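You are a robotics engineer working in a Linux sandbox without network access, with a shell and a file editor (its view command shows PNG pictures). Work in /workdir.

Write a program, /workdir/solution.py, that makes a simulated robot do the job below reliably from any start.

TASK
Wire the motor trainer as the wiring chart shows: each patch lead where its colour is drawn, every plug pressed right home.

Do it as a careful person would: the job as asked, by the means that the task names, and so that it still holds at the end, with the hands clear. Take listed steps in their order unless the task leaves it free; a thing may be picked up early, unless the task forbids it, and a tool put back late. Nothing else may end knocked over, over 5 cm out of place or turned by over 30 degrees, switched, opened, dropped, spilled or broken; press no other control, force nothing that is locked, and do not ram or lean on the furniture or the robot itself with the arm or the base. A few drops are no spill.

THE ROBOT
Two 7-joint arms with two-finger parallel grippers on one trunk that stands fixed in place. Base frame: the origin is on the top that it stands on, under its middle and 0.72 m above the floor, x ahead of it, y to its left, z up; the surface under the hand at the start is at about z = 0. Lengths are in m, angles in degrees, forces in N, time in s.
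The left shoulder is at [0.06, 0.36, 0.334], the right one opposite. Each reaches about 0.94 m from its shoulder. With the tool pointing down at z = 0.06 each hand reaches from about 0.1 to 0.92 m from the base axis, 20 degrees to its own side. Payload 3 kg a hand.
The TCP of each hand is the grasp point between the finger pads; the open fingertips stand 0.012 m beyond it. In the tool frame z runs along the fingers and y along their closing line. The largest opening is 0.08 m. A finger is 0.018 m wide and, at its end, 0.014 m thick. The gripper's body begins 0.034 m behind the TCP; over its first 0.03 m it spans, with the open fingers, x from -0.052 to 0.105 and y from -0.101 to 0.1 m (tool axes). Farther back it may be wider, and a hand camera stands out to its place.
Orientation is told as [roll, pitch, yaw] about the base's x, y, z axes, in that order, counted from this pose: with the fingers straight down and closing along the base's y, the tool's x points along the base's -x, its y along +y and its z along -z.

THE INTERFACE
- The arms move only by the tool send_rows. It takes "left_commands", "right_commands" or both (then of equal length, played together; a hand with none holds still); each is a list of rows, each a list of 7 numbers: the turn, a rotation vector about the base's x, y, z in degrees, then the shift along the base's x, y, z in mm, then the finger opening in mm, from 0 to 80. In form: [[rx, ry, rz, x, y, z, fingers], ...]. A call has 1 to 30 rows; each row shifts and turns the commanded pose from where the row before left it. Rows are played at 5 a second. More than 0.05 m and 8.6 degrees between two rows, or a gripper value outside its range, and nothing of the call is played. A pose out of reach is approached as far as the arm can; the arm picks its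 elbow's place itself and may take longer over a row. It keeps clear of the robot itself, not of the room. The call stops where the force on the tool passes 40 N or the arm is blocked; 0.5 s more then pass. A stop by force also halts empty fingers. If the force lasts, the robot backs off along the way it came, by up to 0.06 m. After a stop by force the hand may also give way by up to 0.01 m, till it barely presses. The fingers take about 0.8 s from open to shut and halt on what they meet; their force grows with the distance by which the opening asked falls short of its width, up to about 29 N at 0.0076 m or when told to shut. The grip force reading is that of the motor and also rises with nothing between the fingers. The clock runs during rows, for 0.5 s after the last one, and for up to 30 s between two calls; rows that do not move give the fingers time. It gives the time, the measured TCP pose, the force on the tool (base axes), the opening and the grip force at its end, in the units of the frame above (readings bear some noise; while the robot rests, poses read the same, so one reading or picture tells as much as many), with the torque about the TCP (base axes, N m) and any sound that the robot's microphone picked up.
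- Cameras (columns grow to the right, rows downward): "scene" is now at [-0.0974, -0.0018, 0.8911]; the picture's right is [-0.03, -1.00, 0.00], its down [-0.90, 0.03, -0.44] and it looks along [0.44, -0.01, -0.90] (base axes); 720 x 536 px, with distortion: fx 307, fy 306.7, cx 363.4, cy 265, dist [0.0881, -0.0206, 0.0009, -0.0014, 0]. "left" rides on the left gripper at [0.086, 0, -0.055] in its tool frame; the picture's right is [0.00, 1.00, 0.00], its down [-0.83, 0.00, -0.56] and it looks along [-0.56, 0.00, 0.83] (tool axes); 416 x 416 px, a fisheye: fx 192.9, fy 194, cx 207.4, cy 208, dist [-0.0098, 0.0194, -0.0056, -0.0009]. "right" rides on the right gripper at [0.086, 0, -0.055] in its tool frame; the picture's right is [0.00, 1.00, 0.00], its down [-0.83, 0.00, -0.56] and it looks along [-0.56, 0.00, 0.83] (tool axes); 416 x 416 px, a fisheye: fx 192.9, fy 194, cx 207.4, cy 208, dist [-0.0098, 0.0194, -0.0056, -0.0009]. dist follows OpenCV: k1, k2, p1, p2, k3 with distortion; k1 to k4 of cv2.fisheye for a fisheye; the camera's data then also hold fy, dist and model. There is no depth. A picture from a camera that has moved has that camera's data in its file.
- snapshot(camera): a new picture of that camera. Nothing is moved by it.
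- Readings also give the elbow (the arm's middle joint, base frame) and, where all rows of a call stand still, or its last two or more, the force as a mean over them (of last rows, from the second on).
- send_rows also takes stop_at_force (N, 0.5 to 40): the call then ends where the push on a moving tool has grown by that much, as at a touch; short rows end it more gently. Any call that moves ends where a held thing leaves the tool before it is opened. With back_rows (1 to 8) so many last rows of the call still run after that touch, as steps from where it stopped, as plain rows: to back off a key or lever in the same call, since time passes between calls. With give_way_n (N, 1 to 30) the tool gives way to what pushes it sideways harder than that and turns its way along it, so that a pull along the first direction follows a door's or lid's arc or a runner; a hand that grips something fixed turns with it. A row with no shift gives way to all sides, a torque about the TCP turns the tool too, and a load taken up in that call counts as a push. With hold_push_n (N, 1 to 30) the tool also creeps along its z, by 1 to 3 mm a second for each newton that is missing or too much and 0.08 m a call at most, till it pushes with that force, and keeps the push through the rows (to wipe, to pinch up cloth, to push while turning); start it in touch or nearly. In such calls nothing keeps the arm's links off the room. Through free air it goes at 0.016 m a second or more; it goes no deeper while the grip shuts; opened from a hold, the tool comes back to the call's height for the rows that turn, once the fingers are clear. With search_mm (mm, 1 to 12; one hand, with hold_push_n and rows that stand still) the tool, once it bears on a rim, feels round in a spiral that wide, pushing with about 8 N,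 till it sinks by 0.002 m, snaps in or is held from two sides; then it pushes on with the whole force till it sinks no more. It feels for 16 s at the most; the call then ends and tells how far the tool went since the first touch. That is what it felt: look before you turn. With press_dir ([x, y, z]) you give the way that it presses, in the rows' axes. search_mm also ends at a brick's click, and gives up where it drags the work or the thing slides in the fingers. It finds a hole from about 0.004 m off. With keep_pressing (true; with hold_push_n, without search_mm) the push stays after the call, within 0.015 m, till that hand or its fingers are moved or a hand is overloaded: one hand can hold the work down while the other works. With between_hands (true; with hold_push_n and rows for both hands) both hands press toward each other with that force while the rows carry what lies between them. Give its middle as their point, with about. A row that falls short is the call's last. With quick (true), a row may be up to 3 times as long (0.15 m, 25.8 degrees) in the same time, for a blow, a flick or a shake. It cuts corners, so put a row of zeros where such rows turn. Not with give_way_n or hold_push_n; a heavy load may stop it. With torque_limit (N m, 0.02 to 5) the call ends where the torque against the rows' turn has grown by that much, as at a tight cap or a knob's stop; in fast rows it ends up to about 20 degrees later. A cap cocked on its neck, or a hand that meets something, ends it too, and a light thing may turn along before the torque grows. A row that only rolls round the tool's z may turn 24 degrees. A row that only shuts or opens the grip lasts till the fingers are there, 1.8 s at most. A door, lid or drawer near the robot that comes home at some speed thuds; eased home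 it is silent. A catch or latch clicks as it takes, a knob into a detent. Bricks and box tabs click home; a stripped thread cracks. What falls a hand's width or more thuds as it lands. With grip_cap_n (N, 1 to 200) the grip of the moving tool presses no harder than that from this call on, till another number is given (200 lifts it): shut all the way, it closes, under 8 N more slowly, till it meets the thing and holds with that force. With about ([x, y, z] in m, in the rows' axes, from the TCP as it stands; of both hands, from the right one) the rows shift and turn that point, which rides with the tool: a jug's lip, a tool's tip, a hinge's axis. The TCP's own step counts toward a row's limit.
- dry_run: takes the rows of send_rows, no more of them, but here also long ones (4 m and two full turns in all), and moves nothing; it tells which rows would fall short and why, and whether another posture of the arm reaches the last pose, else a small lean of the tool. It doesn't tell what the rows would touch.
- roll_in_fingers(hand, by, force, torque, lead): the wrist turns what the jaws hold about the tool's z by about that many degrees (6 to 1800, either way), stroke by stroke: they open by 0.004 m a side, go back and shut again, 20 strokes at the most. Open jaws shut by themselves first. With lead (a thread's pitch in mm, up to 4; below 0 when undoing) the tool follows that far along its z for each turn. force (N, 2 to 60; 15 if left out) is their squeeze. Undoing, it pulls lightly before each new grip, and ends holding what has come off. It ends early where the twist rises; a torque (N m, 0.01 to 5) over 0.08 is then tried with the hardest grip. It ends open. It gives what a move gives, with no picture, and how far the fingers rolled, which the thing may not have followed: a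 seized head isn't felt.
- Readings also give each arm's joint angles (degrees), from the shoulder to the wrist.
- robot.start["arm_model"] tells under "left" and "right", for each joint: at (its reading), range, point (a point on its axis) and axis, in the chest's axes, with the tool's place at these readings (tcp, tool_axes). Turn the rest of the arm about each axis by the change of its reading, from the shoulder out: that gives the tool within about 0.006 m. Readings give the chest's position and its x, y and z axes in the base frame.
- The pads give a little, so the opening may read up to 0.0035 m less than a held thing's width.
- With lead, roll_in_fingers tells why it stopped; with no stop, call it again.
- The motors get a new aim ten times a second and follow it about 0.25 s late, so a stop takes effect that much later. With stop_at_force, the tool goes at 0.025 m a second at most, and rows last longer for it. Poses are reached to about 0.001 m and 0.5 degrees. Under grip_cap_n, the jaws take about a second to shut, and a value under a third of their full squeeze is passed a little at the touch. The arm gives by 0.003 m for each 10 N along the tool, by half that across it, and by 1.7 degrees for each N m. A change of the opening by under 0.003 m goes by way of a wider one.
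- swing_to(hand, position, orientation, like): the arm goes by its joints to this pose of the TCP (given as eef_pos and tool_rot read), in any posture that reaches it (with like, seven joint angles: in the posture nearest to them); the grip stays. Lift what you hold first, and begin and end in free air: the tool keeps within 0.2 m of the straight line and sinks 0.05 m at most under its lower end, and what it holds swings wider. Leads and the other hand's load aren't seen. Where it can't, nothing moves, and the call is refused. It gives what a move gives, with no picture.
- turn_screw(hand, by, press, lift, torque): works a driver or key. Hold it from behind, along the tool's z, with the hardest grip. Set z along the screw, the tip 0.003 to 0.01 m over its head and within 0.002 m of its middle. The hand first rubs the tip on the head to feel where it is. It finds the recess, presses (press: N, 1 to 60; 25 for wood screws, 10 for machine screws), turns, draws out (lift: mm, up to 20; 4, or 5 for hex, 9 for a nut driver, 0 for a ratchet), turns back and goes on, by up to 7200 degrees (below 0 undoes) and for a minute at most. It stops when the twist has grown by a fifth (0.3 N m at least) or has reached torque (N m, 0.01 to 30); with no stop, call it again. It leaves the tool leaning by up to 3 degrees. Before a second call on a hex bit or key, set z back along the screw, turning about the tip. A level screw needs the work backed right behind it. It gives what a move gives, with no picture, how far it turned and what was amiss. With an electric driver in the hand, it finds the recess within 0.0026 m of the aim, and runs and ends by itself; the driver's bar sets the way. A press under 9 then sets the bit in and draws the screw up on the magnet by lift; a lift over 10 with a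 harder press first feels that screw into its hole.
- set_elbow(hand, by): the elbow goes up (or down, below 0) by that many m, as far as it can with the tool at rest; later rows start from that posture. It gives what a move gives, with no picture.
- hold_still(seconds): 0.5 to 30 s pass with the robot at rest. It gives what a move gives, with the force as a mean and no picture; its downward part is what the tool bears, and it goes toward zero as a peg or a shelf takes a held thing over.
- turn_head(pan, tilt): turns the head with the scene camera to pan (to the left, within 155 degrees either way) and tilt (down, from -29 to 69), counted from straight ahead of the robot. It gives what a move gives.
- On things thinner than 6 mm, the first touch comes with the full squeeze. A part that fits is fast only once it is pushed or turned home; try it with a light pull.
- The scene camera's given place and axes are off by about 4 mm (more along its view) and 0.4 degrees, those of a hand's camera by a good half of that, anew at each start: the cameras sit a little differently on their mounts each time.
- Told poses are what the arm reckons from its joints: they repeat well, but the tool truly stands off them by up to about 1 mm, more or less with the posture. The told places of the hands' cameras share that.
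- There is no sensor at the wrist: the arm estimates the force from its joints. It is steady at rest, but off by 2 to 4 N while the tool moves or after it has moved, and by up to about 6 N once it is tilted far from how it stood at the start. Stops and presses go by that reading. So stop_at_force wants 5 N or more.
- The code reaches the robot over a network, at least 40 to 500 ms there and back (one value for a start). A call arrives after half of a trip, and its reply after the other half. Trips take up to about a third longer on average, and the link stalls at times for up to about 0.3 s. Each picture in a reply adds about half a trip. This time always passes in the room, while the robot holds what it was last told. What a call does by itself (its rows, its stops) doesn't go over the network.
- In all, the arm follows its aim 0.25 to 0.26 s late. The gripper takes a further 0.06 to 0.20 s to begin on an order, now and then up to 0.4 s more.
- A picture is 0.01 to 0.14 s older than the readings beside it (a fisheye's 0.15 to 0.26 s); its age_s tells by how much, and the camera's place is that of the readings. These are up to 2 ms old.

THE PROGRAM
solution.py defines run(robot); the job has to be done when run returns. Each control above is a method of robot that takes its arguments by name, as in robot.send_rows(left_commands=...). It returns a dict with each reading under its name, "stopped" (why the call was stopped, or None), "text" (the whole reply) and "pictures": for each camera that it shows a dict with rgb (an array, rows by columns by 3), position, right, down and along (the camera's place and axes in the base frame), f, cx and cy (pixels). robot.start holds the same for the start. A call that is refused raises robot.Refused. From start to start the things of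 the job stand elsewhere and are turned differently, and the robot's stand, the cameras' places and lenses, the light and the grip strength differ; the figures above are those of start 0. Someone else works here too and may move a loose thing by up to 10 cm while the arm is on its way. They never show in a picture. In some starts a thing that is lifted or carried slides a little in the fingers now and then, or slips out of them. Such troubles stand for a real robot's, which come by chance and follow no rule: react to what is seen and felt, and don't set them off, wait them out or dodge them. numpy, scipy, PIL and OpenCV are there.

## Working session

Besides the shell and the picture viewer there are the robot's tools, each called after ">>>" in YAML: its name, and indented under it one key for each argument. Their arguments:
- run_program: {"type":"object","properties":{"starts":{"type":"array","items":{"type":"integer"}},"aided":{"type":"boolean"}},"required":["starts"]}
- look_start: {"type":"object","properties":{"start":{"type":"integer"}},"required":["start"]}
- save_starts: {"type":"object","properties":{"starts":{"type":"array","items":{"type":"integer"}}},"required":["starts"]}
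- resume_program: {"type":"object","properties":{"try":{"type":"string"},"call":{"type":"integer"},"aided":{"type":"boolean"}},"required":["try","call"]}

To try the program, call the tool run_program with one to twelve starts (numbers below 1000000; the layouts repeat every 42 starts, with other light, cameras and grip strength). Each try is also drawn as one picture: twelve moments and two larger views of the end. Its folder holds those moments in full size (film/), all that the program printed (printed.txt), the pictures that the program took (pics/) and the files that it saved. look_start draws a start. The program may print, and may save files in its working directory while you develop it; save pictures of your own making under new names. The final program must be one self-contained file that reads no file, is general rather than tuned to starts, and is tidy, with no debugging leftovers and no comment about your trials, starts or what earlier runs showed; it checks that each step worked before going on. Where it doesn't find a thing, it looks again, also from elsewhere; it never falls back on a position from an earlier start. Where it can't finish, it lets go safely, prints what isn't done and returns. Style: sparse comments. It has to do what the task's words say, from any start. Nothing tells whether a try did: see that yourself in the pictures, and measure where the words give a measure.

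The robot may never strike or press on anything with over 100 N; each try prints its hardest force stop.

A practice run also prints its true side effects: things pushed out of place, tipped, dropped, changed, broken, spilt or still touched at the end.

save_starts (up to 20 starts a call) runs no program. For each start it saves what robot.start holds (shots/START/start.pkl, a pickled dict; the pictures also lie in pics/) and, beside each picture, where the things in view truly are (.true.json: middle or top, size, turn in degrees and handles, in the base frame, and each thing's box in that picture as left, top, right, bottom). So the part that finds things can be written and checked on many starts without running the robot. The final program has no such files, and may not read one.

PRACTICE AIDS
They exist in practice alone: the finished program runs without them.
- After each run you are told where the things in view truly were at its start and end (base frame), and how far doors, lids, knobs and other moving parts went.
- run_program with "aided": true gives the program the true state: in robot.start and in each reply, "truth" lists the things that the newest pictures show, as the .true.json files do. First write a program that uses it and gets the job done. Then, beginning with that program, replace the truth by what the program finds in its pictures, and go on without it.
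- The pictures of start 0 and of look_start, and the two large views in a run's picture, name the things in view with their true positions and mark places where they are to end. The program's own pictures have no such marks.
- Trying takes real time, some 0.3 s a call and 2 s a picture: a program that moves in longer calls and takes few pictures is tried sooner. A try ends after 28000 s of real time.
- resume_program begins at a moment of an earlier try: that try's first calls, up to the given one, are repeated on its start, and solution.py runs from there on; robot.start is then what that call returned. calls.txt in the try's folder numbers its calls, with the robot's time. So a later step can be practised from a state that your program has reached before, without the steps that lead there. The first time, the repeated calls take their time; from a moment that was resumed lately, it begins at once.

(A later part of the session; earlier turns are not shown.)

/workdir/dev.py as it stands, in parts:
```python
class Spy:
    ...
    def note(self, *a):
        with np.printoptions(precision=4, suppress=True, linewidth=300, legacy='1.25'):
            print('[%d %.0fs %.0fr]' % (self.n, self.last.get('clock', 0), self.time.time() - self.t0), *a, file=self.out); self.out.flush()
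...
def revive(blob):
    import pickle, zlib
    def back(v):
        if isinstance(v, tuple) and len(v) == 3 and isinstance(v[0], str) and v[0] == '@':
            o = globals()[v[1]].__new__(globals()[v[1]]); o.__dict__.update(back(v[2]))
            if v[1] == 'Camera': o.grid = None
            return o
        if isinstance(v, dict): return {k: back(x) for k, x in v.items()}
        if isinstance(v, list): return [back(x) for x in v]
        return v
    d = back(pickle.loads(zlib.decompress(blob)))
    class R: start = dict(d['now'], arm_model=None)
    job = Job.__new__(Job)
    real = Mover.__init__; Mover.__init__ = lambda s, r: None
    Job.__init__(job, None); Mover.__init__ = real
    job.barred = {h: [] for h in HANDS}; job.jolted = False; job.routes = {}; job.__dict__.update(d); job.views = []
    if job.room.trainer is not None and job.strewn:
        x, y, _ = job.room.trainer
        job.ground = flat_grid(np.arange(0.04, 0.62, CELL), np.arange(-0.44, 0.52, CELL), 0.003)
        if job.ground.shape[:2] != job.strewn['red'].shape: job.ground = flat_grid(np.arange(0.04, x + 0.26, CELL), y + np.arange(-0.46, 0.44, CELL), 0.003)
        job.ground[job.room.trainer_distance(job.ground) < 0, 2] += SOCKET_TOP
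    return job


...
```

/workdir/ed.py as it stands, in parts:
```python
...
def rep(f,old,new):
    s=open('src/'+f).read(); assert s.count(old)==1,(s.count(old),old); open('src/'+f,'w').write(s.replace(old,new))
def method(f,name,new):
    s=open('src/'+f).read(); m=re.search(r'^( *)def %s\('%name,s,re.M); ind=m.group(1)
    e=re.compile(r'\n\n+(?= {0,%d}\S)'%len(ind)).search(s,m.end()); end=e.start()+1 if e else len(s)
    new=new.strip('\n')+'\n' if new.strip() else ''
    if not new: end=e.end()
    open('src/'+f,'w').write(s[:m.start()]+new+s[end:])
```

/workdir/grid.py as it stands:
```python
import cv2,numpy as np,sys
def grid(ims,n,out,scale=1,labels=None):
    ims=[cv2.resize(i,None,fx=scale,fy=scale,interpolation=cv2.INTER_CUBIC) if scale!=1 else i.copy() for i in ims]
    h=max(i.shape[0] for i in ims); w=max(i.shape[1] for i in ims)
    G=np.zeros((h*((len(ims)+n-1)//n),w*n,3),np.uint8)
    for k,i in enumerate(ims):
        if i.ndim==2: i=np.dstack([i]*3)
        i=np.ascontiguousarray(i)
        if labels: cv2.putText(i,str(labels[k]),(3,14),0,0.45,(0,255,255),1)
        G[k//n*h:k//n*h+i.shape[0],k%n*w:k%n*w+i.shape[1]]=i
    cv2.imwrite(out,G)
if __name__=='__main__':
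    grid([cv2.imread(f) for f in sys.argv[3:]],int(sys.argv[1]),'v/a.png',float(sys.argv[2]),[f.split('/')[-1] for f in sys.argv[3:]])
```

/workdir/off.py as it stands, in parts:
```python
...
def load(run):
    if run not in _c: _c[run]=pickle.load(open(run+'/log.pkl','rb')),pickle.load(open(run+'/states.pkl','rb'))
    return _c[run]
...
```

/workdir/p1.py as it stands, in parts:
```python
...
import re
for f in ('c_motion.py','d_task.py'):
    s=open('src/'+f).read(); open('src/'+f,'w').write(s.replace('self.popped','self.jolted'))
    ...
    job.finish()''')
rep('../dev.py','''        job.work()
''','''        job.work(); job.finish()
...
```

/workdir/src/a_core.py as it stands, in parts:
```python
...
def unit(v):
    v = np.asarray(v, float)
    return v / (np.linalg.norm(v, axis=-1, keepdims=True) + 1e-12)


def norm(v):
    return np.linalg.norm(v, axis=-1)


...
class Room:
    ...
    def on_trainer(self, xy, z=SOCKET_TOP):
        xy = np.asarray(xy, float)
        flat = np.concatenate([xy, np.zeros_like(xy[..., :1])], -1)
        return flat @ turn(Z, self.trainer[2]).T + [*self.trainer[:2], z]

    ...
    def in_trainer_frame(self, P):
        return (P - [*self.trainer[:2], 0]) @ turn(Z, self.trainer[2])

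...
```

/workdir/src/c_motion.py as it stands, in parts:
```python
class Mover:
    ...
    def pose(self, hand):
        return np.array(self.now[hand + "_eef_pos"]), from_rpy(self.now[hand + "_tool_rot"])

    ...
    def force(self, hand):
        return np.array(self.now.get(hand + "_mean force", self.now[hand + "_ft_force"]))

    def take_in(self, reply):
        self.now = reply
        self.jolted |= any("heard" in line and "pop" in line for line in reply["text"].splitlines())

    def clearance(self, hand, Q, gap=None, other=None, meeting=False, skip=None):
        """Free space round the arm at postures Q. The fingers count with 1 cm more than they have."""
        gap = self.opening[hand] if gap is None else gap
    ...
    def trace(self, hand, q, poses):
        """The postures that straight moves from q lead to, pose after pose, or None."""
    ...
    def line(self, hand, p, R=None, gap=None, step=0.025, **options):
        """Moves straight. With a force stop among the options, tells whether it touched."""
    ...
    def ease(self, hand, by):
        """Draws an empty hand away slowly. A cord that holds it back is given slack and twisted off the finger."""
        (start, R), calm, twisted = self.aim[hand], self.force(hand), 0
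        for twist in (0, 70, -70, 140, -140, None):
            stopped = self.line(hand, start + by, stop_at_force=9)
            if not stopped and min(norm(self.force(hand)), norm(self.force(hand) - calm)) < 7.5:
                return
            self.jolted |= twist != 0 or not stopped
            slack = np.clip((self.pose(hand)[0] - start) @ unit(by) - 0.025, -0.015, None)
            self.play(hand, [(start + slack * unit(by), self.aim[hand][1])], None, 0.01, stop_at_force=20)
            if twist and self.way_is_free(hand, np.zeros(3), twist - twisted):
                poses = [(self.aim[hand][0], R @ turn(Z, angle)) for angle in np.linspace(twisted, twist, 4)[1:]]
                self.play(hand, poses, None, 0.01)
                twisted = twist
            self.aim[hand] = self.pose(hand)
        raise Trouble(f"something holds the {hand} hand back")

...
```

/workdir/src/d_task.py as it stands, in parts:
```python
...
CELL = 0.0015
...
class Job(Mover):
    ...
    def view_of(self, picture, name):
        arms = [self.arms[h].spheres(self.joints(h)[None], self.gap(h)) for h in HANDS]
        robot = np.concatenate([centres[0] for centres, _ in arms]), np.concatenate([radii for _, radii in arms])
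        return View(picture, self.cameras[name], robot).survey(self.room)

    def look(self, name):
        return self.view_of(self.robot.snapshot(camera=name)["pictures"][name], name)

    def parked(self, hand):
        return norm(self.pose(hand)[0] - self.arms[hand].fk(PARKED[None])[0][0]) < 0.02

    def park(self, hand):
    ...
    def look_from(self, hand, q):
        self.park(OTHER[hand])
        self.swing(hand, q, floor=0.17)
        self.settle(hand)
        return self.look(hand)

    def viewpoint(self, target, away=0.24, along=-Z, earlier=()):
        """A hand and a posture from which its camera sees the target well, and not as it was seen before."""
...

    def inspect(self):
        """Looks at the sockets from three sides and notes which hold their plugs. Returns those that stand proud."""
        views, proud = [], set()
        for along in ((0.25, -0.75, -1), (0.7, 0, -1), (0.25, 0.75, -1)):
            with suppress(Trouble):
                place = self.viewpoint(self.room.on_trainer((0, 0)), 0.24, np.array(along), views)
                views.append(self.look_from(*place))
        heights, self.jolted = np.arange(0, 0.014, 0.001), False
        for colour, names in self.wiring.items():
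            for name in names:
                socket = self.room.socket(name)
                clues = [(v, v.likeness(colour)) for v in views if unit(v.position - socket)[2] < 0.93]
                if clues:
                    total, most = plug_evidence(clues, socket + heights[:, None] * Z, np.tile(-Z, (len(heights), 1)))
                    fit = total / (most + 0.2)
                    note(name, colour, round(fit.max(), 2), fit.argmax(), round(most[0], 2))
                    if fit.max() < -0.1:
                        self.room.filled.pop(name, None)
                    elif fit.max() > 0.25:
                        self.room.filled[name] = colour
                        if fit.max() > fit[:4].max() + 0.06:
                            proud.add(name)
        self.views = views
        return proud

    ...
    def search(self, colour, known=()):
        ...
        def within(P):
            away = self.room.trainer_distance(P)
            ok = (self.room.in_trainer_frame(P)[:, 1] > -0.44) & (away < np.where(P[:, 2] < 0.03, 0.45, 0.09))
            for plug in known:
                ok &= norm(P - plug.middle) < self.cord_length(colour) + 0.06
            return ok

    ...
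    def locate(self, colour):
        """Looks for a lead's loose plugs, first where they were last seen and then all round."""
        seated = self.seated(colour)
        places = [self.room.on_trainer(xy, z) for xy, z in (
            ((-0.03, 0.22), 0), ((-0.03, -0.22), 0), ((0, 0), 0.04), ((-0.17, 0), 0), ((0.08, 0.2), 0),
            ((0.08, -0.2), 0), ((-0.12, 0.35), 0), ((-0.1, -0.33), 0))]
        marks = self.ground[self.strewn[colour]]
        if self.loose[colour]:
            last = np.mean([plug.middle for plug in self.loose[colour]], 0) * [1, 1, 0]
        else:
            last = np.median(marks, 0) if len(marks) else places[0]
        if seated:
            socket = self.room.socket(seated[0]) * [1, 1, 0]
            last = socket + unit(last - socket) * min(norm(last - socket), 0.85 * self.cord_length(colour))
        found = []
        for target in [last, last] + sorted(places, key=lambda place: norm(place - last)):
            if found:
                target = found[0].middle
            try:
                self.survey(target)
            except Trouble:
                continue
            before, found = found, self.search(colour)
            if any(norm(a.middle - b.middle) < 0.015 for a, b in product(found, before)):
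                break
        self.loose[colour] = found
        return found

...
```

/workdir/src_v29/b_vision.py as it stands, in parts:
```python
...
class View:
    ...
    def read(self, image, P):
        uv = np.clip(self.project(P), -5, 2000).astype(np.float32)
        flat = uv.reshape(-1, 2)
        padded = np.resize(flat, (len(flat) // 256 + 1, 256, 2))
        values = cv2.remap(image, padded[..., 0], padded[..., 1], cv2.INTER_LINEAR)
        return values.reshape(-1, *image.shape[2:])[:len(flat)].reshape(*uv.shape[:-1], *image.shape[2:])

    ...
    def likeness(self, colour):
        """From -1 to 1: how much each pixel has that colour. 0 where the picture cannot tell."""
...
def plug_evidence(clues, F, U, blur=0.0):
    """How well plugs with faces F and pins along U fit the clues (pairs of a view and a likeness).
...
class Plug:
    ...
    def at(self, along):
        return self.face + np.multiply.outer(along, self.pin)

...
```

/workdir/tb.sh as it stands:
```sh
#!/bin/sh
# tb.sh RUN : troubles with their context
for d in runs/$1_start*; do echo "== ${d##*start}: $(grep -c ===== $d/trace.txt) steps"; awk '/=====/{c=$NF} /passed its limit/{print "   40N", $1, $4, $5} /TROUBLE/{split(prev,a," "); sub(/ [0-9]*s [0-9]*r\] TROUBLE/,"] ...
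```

```bash
cd /workdir && python3 - <<'E'
from ed import *
f='c_motion.py'
rep(f,"""            self.jolted |= twist != 0 or not stopped
            slack = np.clip((self.pose(hand)[0] - start) @ unit(by) - 0.025, -0.015, None)
""","""            self.jolted |= twist is None or norm(self.force(hand) - calm) > 9
            slack = max((self.pose(hand)[0] - start) @ unit(by) - 0.025, 0)
""")
rep(f,'''    def take_in(self, reply):
        self.now = reply
''','''    def take_in(self, reply):
        self.now = reply
        self.listen(reply)

    def listen(self, reply):
''')
f='d_task.py'
method(f,'look','''
    def look(self, name):
        reply = self.robot.snapshot(camera=name)
        self.listen(reply)
        return self.view_of(reply["pictures"][name], name)
''')
method(f,'inspect','''
    def inspect(self):
        """Looks at the sockets from three sides and notes which hold their plugs. Returns those not known before."""
        views, known = [], set(self.room.filled)
        for along in ((0.25, -0.75, -1), (0.7, 0, -1), (0.25, 0.75, -1)):
            with suppress(Trouble):
                place = self.viewpoint(self.room.on_trainer((0, 0)), 0.24, np.array(along), views)
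                views.append(self.look_from(*place))
        heights, self.jolted = np.arange(0, 0.009, 0.001), False
        for colour, names in self.wiring.items():
            for name in names:
                socket = self.room.socket(name)
                clues = [(v, v.likeness(colour)) for v in views if unit(v.position - socket)[2] < 0.93]
                if clues:
                    total, most = plug_evidence(clues, socket + heights[:, None] * Z, np.tile(-Z, (len(heights), 1)))
                    fit = (total / (most + 0.2)).max()
                    note(name, colour, round(fit, 2), total.argmax(), round(most[0], 2))
                    if fit < -0.1:
                        self.room.filled.pop(name, None)
                    elif fit > 0.25:
                        self.room.filled[name] = colour
        self.views = views
        return set(self.room.filled) - known
''')
E
sh tr.sh runs/029_start21 545 690 170 | grep -v "look\|swing\|settle\|snap\|feel\|hand_over" | head -50; grep -h -E "\] (\+12|V\+|0 V|GND|PWM|IN|A|B|M1|M2|COUNT|ENC) [a-z]+ " runs/028*/trace.txt runs/029_start{6,21,24}/trace.txt | awk '{print $(NF-2)}' | sort -n | head -40 | tr '\n' ' '
```

```text
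[547 1038s] in hand [0.0025 0.0022 0.0907] 0.7109985241908501
[547 1038s] roll 135
[557 1063s] insert>draw_in>line r [0.3288, 0.0421, 0.1358] [0, 0, 90] F [0.7, -1.1, -1.0] gap 0.0109 
[565 1075s] felt [-0.0007 -0.0004]
[566 1076s] insert>press>line r [0.3292, 0.0414, 0.0767] [0, 0, 90] F [0.9, -1.0, -0.1] gap 0.0109 
[567 1078s] short [-0.0004  0.0006  0.0002] True
[568 1080s] insert>let_go>grip r [0.3291, 0.0411, 0.0559] [0, 0, 90] F [1.5, -0.2, 1.2] gap 0.0199 
[569 1081s] insert>let_go>ease>line r [0.3288, 0.0411, 0.0799] [0, 0, 90] F [0.8, -3.2, 0.9] gap 0.0199 
[570 1084s] insert>let_go>ease>line r [0.3287, 0.0113, 0.1149] [0, 0, 90] F [1.7, 0.2, 1.6] gap 0.0199 
[571 1091s] insert>let_go>rise>ease>line r [0.3287, 0.0114, 0.2647] [0, 0, 90] F [-0.5, -1.7, -0.2] gap 0.0199 
[584 1114s] ===== orange
[584 1114s] orange [(([ 0.1438, -0.2502,  0.0056]), ([-0.977 ,  0.213 ,  0.0017]), 0.7), (([ 0.1374, -0.2794,  0.0055]), ([-0.9764,  0.2161,  0.0018]), 0.69)]
[584 1114s] cost inf None
[594 1131s] TROUBLE the orange lead cannot be taken anywhere
[595 1134s] recover>withdraw>ease>line l [0.5635, 0.4333, 0.1947] [12, 4, 50] F [0.4, -1.4, 0.5] gap 0.0224 
[596 1139s] recover>withdraw>rise>ease>line l [0.5628, 0.4329, 0.3002] [12, 4, 50] F [-1.0, -2.4, 1.6] gap 0.0224 
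[597 1141s] recover>withdraw>grip l [0.5628, 0.433, 0.3002] [12, 4, 50] F [-1.5, -1.6, 2.2] gap 0.079 
[606 1158s] ===== orange
[606 1158s] orange [(([ 0.144 , -0.2501,  0.0063]), ([-0.975 ,  0.2209,  0.0254]), 0.69), (([ 0.1378, -0.279 ,  0.0061]), ([-0.9739,  0.226 ,  0.0227]), 0.68)]
[606 1158s] cost inf None
[616 1172s] TROUBLE the orange lead cannot be taken anywhere
[617 1176s] recover>withdraw>ease>line l [0.5336, 0.3801, 0.1892] [19, 0, -39] F [-1.8, -3.0, 0.5] gap 0.079 
[618 1181s] recover>withdraw>rise>ease>line l [0.5337, 0.3803, 0.3004] [19, 0, -39] F [-0.7, -2.4, 0.7] gap 0.079 
[619 1182s] recover>withdraw>grip l [0.5338, 0.3803, 0.3002] [19, 0, -39] F [-0.4, -2.8, 0.8] gap 0.079 
[628 1198s] ===== orange
[628 1198s] orange [(([ 0.1442, -0.2501,  0.0058]), ([-0.9766,  0.2148,  0.0056]), 0.69), (([ 0.1379, -0.2792,  0.0059]), ([-0.9741,  0.2258,  0.0118]), 0.66)]
[628 1198s] cost inf None
[639 1216s] TROUBLE the orange lead cannot be taken anywhere
[640 1219s] recover>withdraw>ease>line l [0.5904, 0.4858, 0.193] [-16, 1, -78] F [0.6, -2.4, 1.7] gap 0.079 
[641 1224s] recover>withdraw>rise>ease>line l [0.59, 0.4853, 0.3003] [-16, 1, -78] F [-0.7, -2.1, -0.2] gap 0.079 
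[642 1226s] recover>withdraw>grip l [0.5901, 0.4854, 0.3] [-16, 1, -78] F [-1.3, -2.3, 0.1] gap 0.079 
[651 1242s] ===== orange
[651 1242s] orange [(([ 0.1436, -0.2502,  0.0057]), ([-0.9753,  0.221 ,  0.0067]), 0.7), (([ 0.1374, -0.2792,  0.0058]), ([-0.9736,  0.2284,  0.0069]), 0.66)]
[651 1242s] cost inf None
[661 1257s] drag_by_cord>go_above>grip l [0.3007, -0.2325, 0.1481] [-27, 0, -25] F [1.7, -2.6, 1.8] gap 0.0218 
[663 1260s] drag_by_cord>pick>line l [0.2281, -0.2684, 0.0343] [0, 0, -12] F [0.0, -2.5, 2.1] gap 0.0218 
[664 1262s] drag_by_cord>pick>line l [0.2281, -0.2683, 0.0129] [0, 0, -12] F [-0.1, -2.4, 0.3] gap 0.0218 
[665 1263s] drag_by_cord>pick>grip l [0.228, -0.2683, 0.0127] [0, 0, -12] F [1.1, -2.5, 0.5] gap 0.0017 
[666 1264s] drag_by_cord>pick>line l [0.2279, -0.2674, 0.0524] [0, 0, -12] F [-0.4, -2.5, 0.1] gap 0.0017 
[667 1266s] drag_by_cord>pick>rise>line l [0.2451, -0.281, 0.1394] [0, 0, -12] F [-0.6, -1.6, 0.7] gap 0.0017 
[669 1270s] drag_by_cord>put_down>line l [0.307, -0.2487, 0.0306] [0, 0, -17] F [0.5, -1.0, 1.1] gap 0.0017 
[670 1272s] drag_by_cord>put_down>line l [0.3074, -0.2479, 0.0159] [0, 0, -17] F [-1.4, -2.0, 1.8] gap 0.0017 
[671 1273s] drag_by_cord>put_down>let_go>grip l [0.3073, -0.2479, 0.0159] [0, 0, -17] F [-0.6, -1.2, 2.1] gap 0.0196 
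[672 1275s] drag_by_cord>put_down>let_go>ease>line l [0.3076, -0.2479, 0.0405] [0, 0, -17] F [1.0, -2.5, 2.3] gap 0.0196 
[673 1280s] drag_by_cord>put_down>let_go>rise>ease>line l [0.3071, -0.2485, 0.1403] [0, 0, -17] F [-0.1, -1.6, 2.4] gap 0.0196 
[681 1288s] ===== orange
[681 1288s] orange [(([ 0.1988, -0.2734,  0.0073]), ([-0.9776,  0.2087,  0.0288]), 0.79), (([ 0.2251, -0.2251,  0.0081]), ([-0.981 ,  0.1745,  0.0854]), 0.77)]
[681 1288s] cost 0.778596908194218 ENC
[682 1290s] aim_at>go_above>grip l [0.2241, -0.2464, 0.1827] [-7, -1, 24] F [0.7, -2.3, 1.0] gap 0.0216 
[686 1295s] pick>line l [0.2141, -0.2233, 0.0356] [0, 2, -11] F [0.8, -0.4, 1.3] gap 0.0216 
-0.49 -0.45 -0.44 -0.44 -0.43 -0.41 -0.34 -0.33 -0.31 -0.24 -0.23 -0.23 -0.21 -0.08 0.01 0.06 0.12 0.16 0.16 0.17 0.17 0.18 0.19 0.2 0.21 0.22 0.22 0.22 0.23 0.24 0.25 0.25 0.25 0.26 0.27 0.27 0.27 0.28 0.29 0.3 
```

```bash
cd /workdir && python3 - <<'E'
from ed import *
f='d_task.py'
rep(f,"y + np.arange(-0.46, 0.44, CELL)","y + np.arange(-0.46, 0.4, CELL)")
rep('../dev.py',"y + np.arange(-0.46, 0.44, CELL)","y + np.arange(-0.46, 0.4, CELL)")
rep(f,"""            ok = (self.room.in_trainer_frame(P)[:, 1] > -0.44) & (away < np.where(P[:, 2] < 0.03, 0.45, 0.09))
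""","""            ok = (np.abs(self.room.in_trainer_frame(P)[:, 1] + 0.01) < 0.43) & (away < np.where(P[:, 2] < 0.03, 0.45, 0.09))
""")
rep(f,"""        marks = self.ground[self.strewn[colour]]
        target = np.median(marks, 0) if len(marks) > 60 else self.room.on_trainer((0, 0))
""","""        marks = self.ground[self.strewn[colour]]
        target = np.median(marks, 0) if len(marks) > 60 else self.room.on_trainer((0, 0))
        if self.loose[colour]:
            target = self.rng.choice([plug.at(-0.08) for plug in self.loose[colour]])
""")
E
grep -n "def find_cord" -A18 src/b_vision.py
./build.sh
```

```text
464:def find_cord(views, colour, room, rng):
465-    """Straight pieces of cord that lie on the table or the trainer, as stand-ins for plugs."""
466-    P = flat_grid(np.arange(0.1, 0.62, 0.002), np.arange(-0.42, 0.48, 0.002), 0.002).reshape(-1, 3)
467-    P[room.trainer_distance(P) < 0, 2] += SOCKET_TOP
468-    seen = np.array([view.sees(P) for view in views])
469-    likeness = np.array([view.read(np.minimum(view.likeness(colour), -view.printed + 1), P) for view in views])
470-    P = P[(seen.sum(0) > 1) & (np.where(seen, likeness, 1).min(0) > 0.05)]
471-    pieces = []
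472-    for point in rng.permutation(P)[:200]:
473-        near = P[norm(P - point) < 0.013]
474-        middle = near.mean(0)
475-        if len(near) > 10 and len(pieces) < 24 and all(norm(middle - piece.at(0.012)) > 0.012 for piece in pieces):
476-            sizes, axes = np.linalg.eigh(np.cov(near.T))
477-            if sizes[1] < 0.002 ** 2 and sizes[2] > 0.006 ** 2:
478-                pieces += [Plug(middle + 0.0025 * Z - 0.012 * way, way) for way in (axes[:, 2], -axes[:, 2])]
479-    return pieces
```

>>> run_program:
  starts: [17,28,29,31,32,33]

```text
start 17: the program ran to its end; ended at 1372 s after 821 calls; force stops 0; side effects: none; picture: runs/038_start17/film.png
truly, at the start (base frame, m): red patch lead middle [0.229, 0.236, 0.003]; red banana plug middle [0.147, 0.204, 0.006], turned -74.0 degrees; red banana plug middle [0.155, 0.175, 0.006], turned -74.0 degrees; black patch lead middle [0.331, 0.354, 0.003]; black banana plug middle [0.238, 0.368, 0.006], turned -89.0 degrees; black banana plug middle [0.239, 0.339, 0.006], turned -89.0 degrees; yellow patch lead middle [0.389, 0.447, 0.003]; yellow banana plug middle [0.296, 0.459, 0.006], turned -89.0 degrees; yellow banana plug middle [0.297, 0.429, 0.006], turned -89.0 degrees; blue patch lead middle [0.249, 0.011, 0.007]; blue banana plug middle [0.191, 0.068, 0.006], turned -83.0 degrees; blue banana plug middle [0.195, 0.038, 0.006], turned -83.0 degrees; green patch lead middle [0.292, -0.052, 0.003]; green banana plug middle [0.198, -0.053, 0.006], turned -80.0 degrees; green banana plug middle [0.203, -0.083, 0.006], turned -80.0 degrees; orange patch lead middle [0.268, -0.086, 0.003]
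truly, at the end (base frame, m): red patch lead middle [0.395, 0.196, 0.065]; red banana plug middle [0.425, 0.142, 0.045], turned -97.0 degrees; red banana plug middle [0.425, 0.198, 0.045], turned 33.0 degrees; black patch lead middle [0.364, 0.204, 0.061]; black banana plug middle [0.381, 0.142, 0.045], turned -104.0 degrees; black banana plug middle [0.387, 0.198, 0.045], turned -29.0 degrees; yellow patch lead middle [0.316, 0.15, 0.064]; yellow banana plug middle [0.329, 0.198, 0.045], turned 45.0 degrees; yellow banana plug middle [0.329, 0.142, 0.045], turned 135.0 degrees; blue patch lead middle [0.404, 0.05, 0.061]; blue banana plug middle [0.337, 0.036, 0.045], turned -120.0 degrees; blue banana plug middle [0.403, 0.098, 0.045], turned 23.0 degrees; green patch lead middle [0.409, 0.084, 0.077]; green banana plug middle [0.355, 0.098, 0.045], turned -168.0 degrees; green banana plug middle [0.381, 0.036, 0.045], turned 59.0 degrees; orange patch lead middle [0.293, 0.084, 0.065]
the left arm did not get where it was sent

start 28: the program ran to its end; ended at 1410 s after 817 calls; force stops 0; side effects: none; picture: runs/038_start28/film.png
truly, at the start (base frame, m): red patch lead middle [0.293, 0.183, 0.004]; red banana plug middle [0.2, 0.156, 0.006], turned -69.0 degrees; red banana plug middle [0.22, 0.132, 0.006], turned -68.0 degrees; black patch lead middle [0.285, 0.208, 0.004]; black banana plug middle [0.201, 0.255, 0.006], turned -109.0 degrees; black banana plug middle [0.193, 0.221, 0.006], turned -109.0 degrees; yellow patch lead middle [0.354, 0.298, 0.003]; yellow banana plug middle [0.276, 0.35, 0.006], turned -115.0 degrees; yellow banana plug middle [0.263, 0.323, 0.006], turned -115.0 degrees; blue patch lead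 middle [0.437, -0.132, 0.003]; blue banana plug middle [0.343, -0.146, 0.006], turned -62.0 degrees; blue banana plug middle [0.357, -0.173, 0.006], turned -62.0 degrees; green patch lead middle [0.266, -0.115, 0.003]; green banana plug middle [0.185, -0.092, 0.006], turned -54.0 degrees; green banana plug middle [0.202, -0.116, 0.006], turned -54.0 degrees; orange patch lead middle [0.276, -0.25, 0.002]
truly, at the end (base frame, m): red patch lead middle [0.46, 0.097, 0.076]; red banana plug middle [0.425, 0.042, 0.045], turned -90.0 degrees; red banana plug middle [0.425, 0.098, 0.045], turned -1.0 degrees; black patch lead middle [0.366, 0.103, 0.062]; black banana plug middle [0.381, 0.042, 0.045], turned -106.0 degrees; black banana plug middle [0.387, 0.098, 0.045], turned -89.0 degrees; yellow patch lead middle [0.366, 0.1, 0.07]; yellow banana plug middle [0.329, 0.098, 0.045], turned -14.0 degrees; yellow banana plug middle [0.329, 0.042, 0.045], turned 36.0 degrees; blue patch lead middle [0.393, -0.07, 0.064]; blue banana plug middle [0.403, -0.002, 0.045], turned 135.0 degrees; blue banana plug middle [0.337, -0.064, 0.045], turned -105.0 degrees; green patch lead middle [0.343, -0.027, 0.066]; green banana plug middle [0.355, -0.002, 0.046], turned 65.0 degrees; green banana plug middle [0.381, -0.064, 0.045], turned -165.0 degrees; orange patch lead middle [0.305, -0.013, 0.075]

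start 29: the program ran to its end; ended at 1374 s after 815 calls; force stops 0; side effects: none; picture: runs/038_start29/film.png
truly, at the start (base frame, m): red patch lead middle [0.261, 0.155, 0.028]; red banana plug middle [0.178, 0.13, 0.006], turned -64.0 degrees; red banana plug middle [0.191, 0.103, 0.006], turned -64.0 degrees; black patch lead middle [0.302, 0.175, 0.003]; black banana plug middle [0.212, 0.2, 0.006], turned -96.0 degrees; black banana plug middle [0.209, 0.17, 0.006], turned -96.0 degrees; yellow patch lead middle [0.341, 0.305, 0.003]; yellow banana plug middle [0.268, 0.363, 0.006], turned -119.0 degrees; yellow banana plug middle [0.253, 0.337, 0.006], turned -119.0 degrees; blue patch lead middle [0.234, -0.119, 0.003]; blue banana plug middle [0.164, -0.058, 0.006], turned -122.0 degrees; blue banana plug middle [0.148, -0.083, 0.006], turned -122.0 degrees; green patch lead middle [0.488, -0.24, 0.003]; green banana plug middle [0.403, -0.202, 0.006], turned -105.0 degrees; green banana plug middle [0.395, -0.231, 0.006], turned -105.0 degrees; orange patch lead middle [0.523, -0.287, 0.002]
truly, at the end (base frame, m): red patch lead middle [0.422, 0.049, 0.063]; red banana plug middle [0.425, 0.098, 0.045], turned 4.0 degrees; red banana plug middle [0.425, 0.042, 0.045], turned 91.0 degrees; black patch lead middle [0.364, 0.106, 0.064]; black banana plug middle [0.381, 0.042, 0.045], turned -106.0 degrees; black banana plug middle [0.387, 0.098, 0.045], turned 0.0 degrees; yellow patch lead middle [0.324, 0.114, 0.069]; yellow banana plug middle [0.329, 0.042, 0.045], turned -82.0 degrees; yellow banana plug middle [0.329, 0.098, 0.045], turned -1.0 degrees; blue patch lead middle [0.386, -0.069, 0.095]; blue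 banana plug middle [0.337, -0.064, 0.045], turned -165.0 degrees; blue banana plug middle [0.403, -0.002, 0.045], turned -165.0 degrees; green patch lead middle [0.363, -0.074, 0.085]; green banana plug middle [0.381, -0.064, 0.045], turned -149.0 degrees; green banana plug middle [0.355, -0.002, 0.045], turned -76.0 degrees; orange patch lead middle [0.319, -0.033, 0.081]
the red plug was missed

start 31: the program ran to its end; ended at 1169 s after 676 calls; force stops 1, the hardest at 40 N; side effects: none; picture: runs/038_start31/film.png
truly, at the start (base frame, m): red patch lead middle [0.272, 0.158, 0.005]; red banana plug middle [0.197, 0.131, 0.006], turned -86.0 degrees; red banana plug middle [0.199, 0.101, 0.006], turned -86.0 degrees; black patch lead middle [0.265, 0.187, 0.003]; black banana plug middle [0.184, 0.234, 0.006], turned -111.0 degrees; black banana plug middle [0.174, 0.206, 0.006], turned -111.0 degrees; yellow patch lead middle [0.322, 0.362, 0.003]; yellow banana plug middle [0.238, 0.322, 0.006], turned -55.0 degrees; yellow banana plug middle [0.255, 0.297, 0.006], turned -55.0 degrees; blue patch lead middle [0.245, -0.113, 0.003]; blue banana plug middle [0.178, -0.046, 0.006], turned -119.0 degrees; blue banana plug middle [0.164, -0.073, 0.006], turned -119.0 degrees; green patch lead middle [0.457, -0.217, 0.003]; green banana plug middle [0.364, -0.207, 0.006], turned -87.0 degrees; green banana plug middle [0.366, -0.237, 0.006], turned -87.0 degrees; orange patch lead middle [0.365, -0.267, 0.002]
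truly, at the end (base frame, m): red patch lead middle [0.437, 0.039, 0.067]; red banana plug middle [0.425, 0.042, 0.045], turned 91.0 degrees; red banana plug middle [0.425, 0.098, 0.045], turned 13.0 degrees; black patch lead middle [0.394, 0.115, 0.079]; black banana plug middle [0.381, 0.042, 0.045], turned -75.0 degrees; black banana plug middle [0.387, 0.098, 0.045], turned -13.0 degrees; yellow patch lead middle [0.315, 0.108, 0.064]; yellow banana plug middle [0.329, 0.042, 0.045], turned -87.0 degrees; yellow banana plug middle [0.329, 0.098, 0.045], turned 0.0 degrees; blue patch lead middle [0.386, -0.071, 0.066]; blue banana plug middle [0.337, -0.064, 0.045], turned -180.0 degrees; blue banana plug middle [0.403, -0.002, 0.045], turned -138.0 degrees; green patch lead middle [0.413, -0.031, 0.085]; green banana plug middle [0.381, -0.064, 0.045], turned -75.0 degrees; green banana plug middle [0.355, -0.002, 0.045], turned -59.0 degrees; orange patch lead middle [0.344, 0.014, 0.088]

start 32: the program ran to its end; ended at 2825 s after 1370 calls; force stops 1, the hardest at 40 N; side effects: none; picture: runs/038_start32/film.png
truly, at the start (base frame, m): red patch lead middle [0.25, 0.107, 0.005]; red banana plug middle [0.204, 0.086, 0.006], turned -108.0 degrees; red banana plug middle [0.195, 0.057, 0.006], turned -108.0 degrees; black patch lead middle [0.347, 0.222, 0.004]; black banana plug middle [0.265, 0.267, 0.006], turned -110.0 degrees; black banana plug middle [0.255, 0.238, 0.006], turned -109.0 degrees; yellow patch lead middle [0.265, 0.235, 0.003]; yellow banana plug middle [0.172, 0.242, 0.006], turned -85.0 degrees; yellow banana plug middle [0.175, 0.212, 0.006], turned -85.0 degrees; blue patch lead middle [0.397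, -0.151, 0.003]; blue banana plug middle [0.305, -0.135, 0.006], turned -91.0 degrees; blue banana plug middle [0.305, -0.165, 0.006], turned -91.0 degrees; green patch lead middle [0.223, -0.171, 0.003]; green banana plug middle [0.159, -0.103, 0.006], turned -128.0 degrees; green banana plug middle [0.141, -0.127, 0.006], turned -128.0 degrees; orange patch lead middle [0.306, -0.293, 0.002]
truly, at the end (base frame, m): red patch lead middle [0.401, 0.108, 0.06]; red banana plug middle [0.425, 0.098, 0.045], turned -22.0 degrees; red banana plug middle [0.425, 0.042, 0.045], turned -33.0 degrees; black patch lead middle [0.42, 0.098, 0.068]; black banana plug middle [0.387, 0.098, 0.046], turned 13.0 degrees; black banana plug middle [0.381, 0.042, 0.045], turned 103.0 degrees; yellow patch lead middle [0.326, 0.115, 0.069]; yellow banana plug middle [0.329, 0.042, 0.045], turned -77.0 degrees; yellow banana plug middle [0.329, 0.098, 0.045], turned 1.0 degrees; blue patch lead middle [0.366, -0.061, 0.056]; blue banana plug middle [0.403, -0.002, 0.045], turned 137.0 degrees; blue banana plug middle [0.337, -0.064, 0.045], turned -177.0 degrees; green patch lead middle [0.409, -0.037, 0.069]; green banana plug middle [0.381, -0.064, 0.045], turned -150.0 degrees; green banana plug middle [0.355, -0.002, 0.045], turned -64.0 degrees; orange patch lead middle [0.319, -0.015, 0.06]
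the plug has shifted in the fingers
the black plug was missed
the black plug did not go into socket GND
the black plug was missed
the plug in socket +12 was missed
the plug in socket +12 was missed

start 33: the program ran to its end; ended at 1362 s after 681 calls; force stops 0; side effects: none; picture: runs/038_start33/film.png
truly, at the start (base frame, m): red patch lead middle [0.284, 0.186, 0.003]; red banana plug middle [0.198, 0.149, 0.006], turned -57.0 degrees; red banana plug middle [0.214, 0.124, 0.006], turned -57.0 degrees; black patch lead middle [0.37, 0.277, 0.005]; black banana plug middle [0.278, 0.259, 0.006], turned -71.0 degrees; black banana plug middle [0.288, 0.231, 0.006], turned -69.0 degrees; yellow patch lead middle [0.36, 0.276, 0.004]; yellow banana plug middle [0.293, 0.341, 0.006], turned -124.0 degrees; yellow banana plug middle [0.276, 0.316, 0.006], turned -125.0 degrees; blue patch lead middle [0.245, -0.152, 0.003]; blue banana plug middle [0.175, -0.09, 0.006], turned -122.0 degrees; blue banana plug middle [0.159, -0.115, 0.006], turned -122.0 degrees; green patch lead middle [0.451, -0.253, 0.003]; green banana plug middle [0.379, -0.193, 0.006], turned -118.0 degrees; green banana plug middle [0.365, -0.219, 0.006], turned -122.0 degrees; orange patch lead middle [0.496, -0.274, 0.004]
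truly, at the end (base frame, m): red patch lead middle [0.403, 0.087, 0.069]; red banana plug middle [0.425, 0.042, 0.045], turned -90.0 degrees; red banana plug middle [0.425, 0.098, 0.045], turned -3.0 degrees; black patch lead middle [0.366, 0.107, 0.065]; black banana plug middle [0.381, 0.042, 0.045], turned -104.0 degrees; black banana plug middle [0.387, 0.098, 0.045], turned -1.0 degrees; yellow patch lead middle [0.32, 0.11, 0.066]; yellow banana plug middle [0.329, 0.042, 0.045], turned -73.0 degrees; yellow banana plug middle [0.329, 0.098, 0.045], turned -14.0 degrees; blue patch lead middle [0.39, -0.069, 0.082]; blue banana plug middle [0.337, -0.064, 0.045], turned -180.0 degrees; blue banana plug middle [0.403, -0.002, 0.045], turned -132.0 degrees; green patch lead middle [0.384, -0.023, 0.071]; green banana plug middle [0.355, -0.002, 0.045], turned -161.0 degrees; green banana plug middle [0.381, -0.064, 0.045], turned 179.0 degrees; orange patch lead middle [0.344, 0.003, 0.055]
```

```bash
cd /workdir && cat > fin.py <<'E'
# fin.py RUNPREFIX : last inspection pictures of each start, and the orange presses
import sys,glob,pickle,re,numpy as np
from grid import *
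ims=[];lb=[]
for d in sorted(glob.glob('runs/'+sys.argv[1]+'_*')):
    L=pickle.load(open(d+'/log.pkl','rb'))
    V=[l for l in L if l[0].startswith('inspect')][-3:]
    for t,c,r in (V[0],V[1]):
        ims.append(cv2.resize(r['pictures'][c]['rgb'][40:340,58:358,::-1],(416,416),interpolation=cv2.INTER_CUBIC)); lb.append(d[5:])
    T=open(d+'/trace.txt').read().split('\n'); col=None; out=[]
    for i,l in enumerate(T):
        if '=====' in l: col=l.split()[-1]
        if '] short' in l: last=l
        if 'insert>let_go>grip' in l and col=='orange': out.append(last.split('short')[1])
    print(d[5:],out,[l.split('] ')[1] for l in T if re.search(r'\] (COUNT|ENC) orange',l)][-2:])
grid(ims,4,'v/a.png',1,lb)
E
python3 fin.py 038; sh tb.sh 038 | cut -c1-200; grep -c "ease>line.*stopped" runs/038*/trace.txt
```

```text
038_start17 [' [-0.0005  0.0013  0.    ] True', ' [0.0004 0.0014 0.0002] True'] ['ENC orange 0.66 1 1.65', 'COUNT orange 0.49 2 1.4']
038_start28 [' [-0.0011  0.0005  0.    ] True', ' [0.0007 0.0008 0.    ] True'] ['COUNT orange 0.55 1 1.49', 'ENC orange 0.59 2 1.56']
038_start29 [' [-0.0008  0.0006 -0.0001] True', ' [-0.0011  0.0006  0.    ] True'] ['COUNT orange 0.6 1 1.48', 'ENC orange 0.7 1 1.57']
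038_start31 [' [ 0.0012  0.0001 -0.    ] True', ' [-0.0001 -0.0019 -0.0008] True'] ['ENC orange 0.55 1 1.62', 'COUNT orange 0.51 2 1.64']
038_start32 [' [-0.0012  0.0007 -0.0001] True', ' [-0.0001  0.0009  0.0004] True'] ['COUNT orange 0.48 2 2.55', 'ENC orange 0.55 1 1.77']
038_start33 [' [-0.0001 -0.0018  0.    ] True', ' [-0.0005 -0.0016  0.0002] True'] ['COUNT orange 0.52 2 0.65', 'ENC orange 0.72 1 1.55']
== 17: 16 steps
yellow [475] the left arm did not get where it was sent < hand_over>swing>line
yellow [483] the left arm did not get where it was sent < recover>put_down>swing>line
== 28: 16 steps
== 29: 15 steps
red [202] the red plug was missed < pick>grip
== 31: 12 steps
   40N [655 insert>press>line l
== 32: 24 steps
   40N [131 insert>press>line l
black [357] the plug has shifted in the fingers < felt
black [386] the black plug was missed < pick>grip
black [553] the black plug did not go into socket GND < insert>go_over>swing
black [599] the black plug was missed < pick>grip
orange [1171] the plug in socket +12 was missed < press_again>take_seated>grip
orange [1194] the plug in socket +12 was missed < press_again>take_seated>grip
== 33: 12 steps
runs/038_start17/trace.txt:0
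runs/038_start28/trace.txt:0
runs/038_start29/trace.txt:0
runs/038_start31/trace.txt:0
runs/038_start32/trace.txt:3
runs/038_start33/trace.txt:0
```

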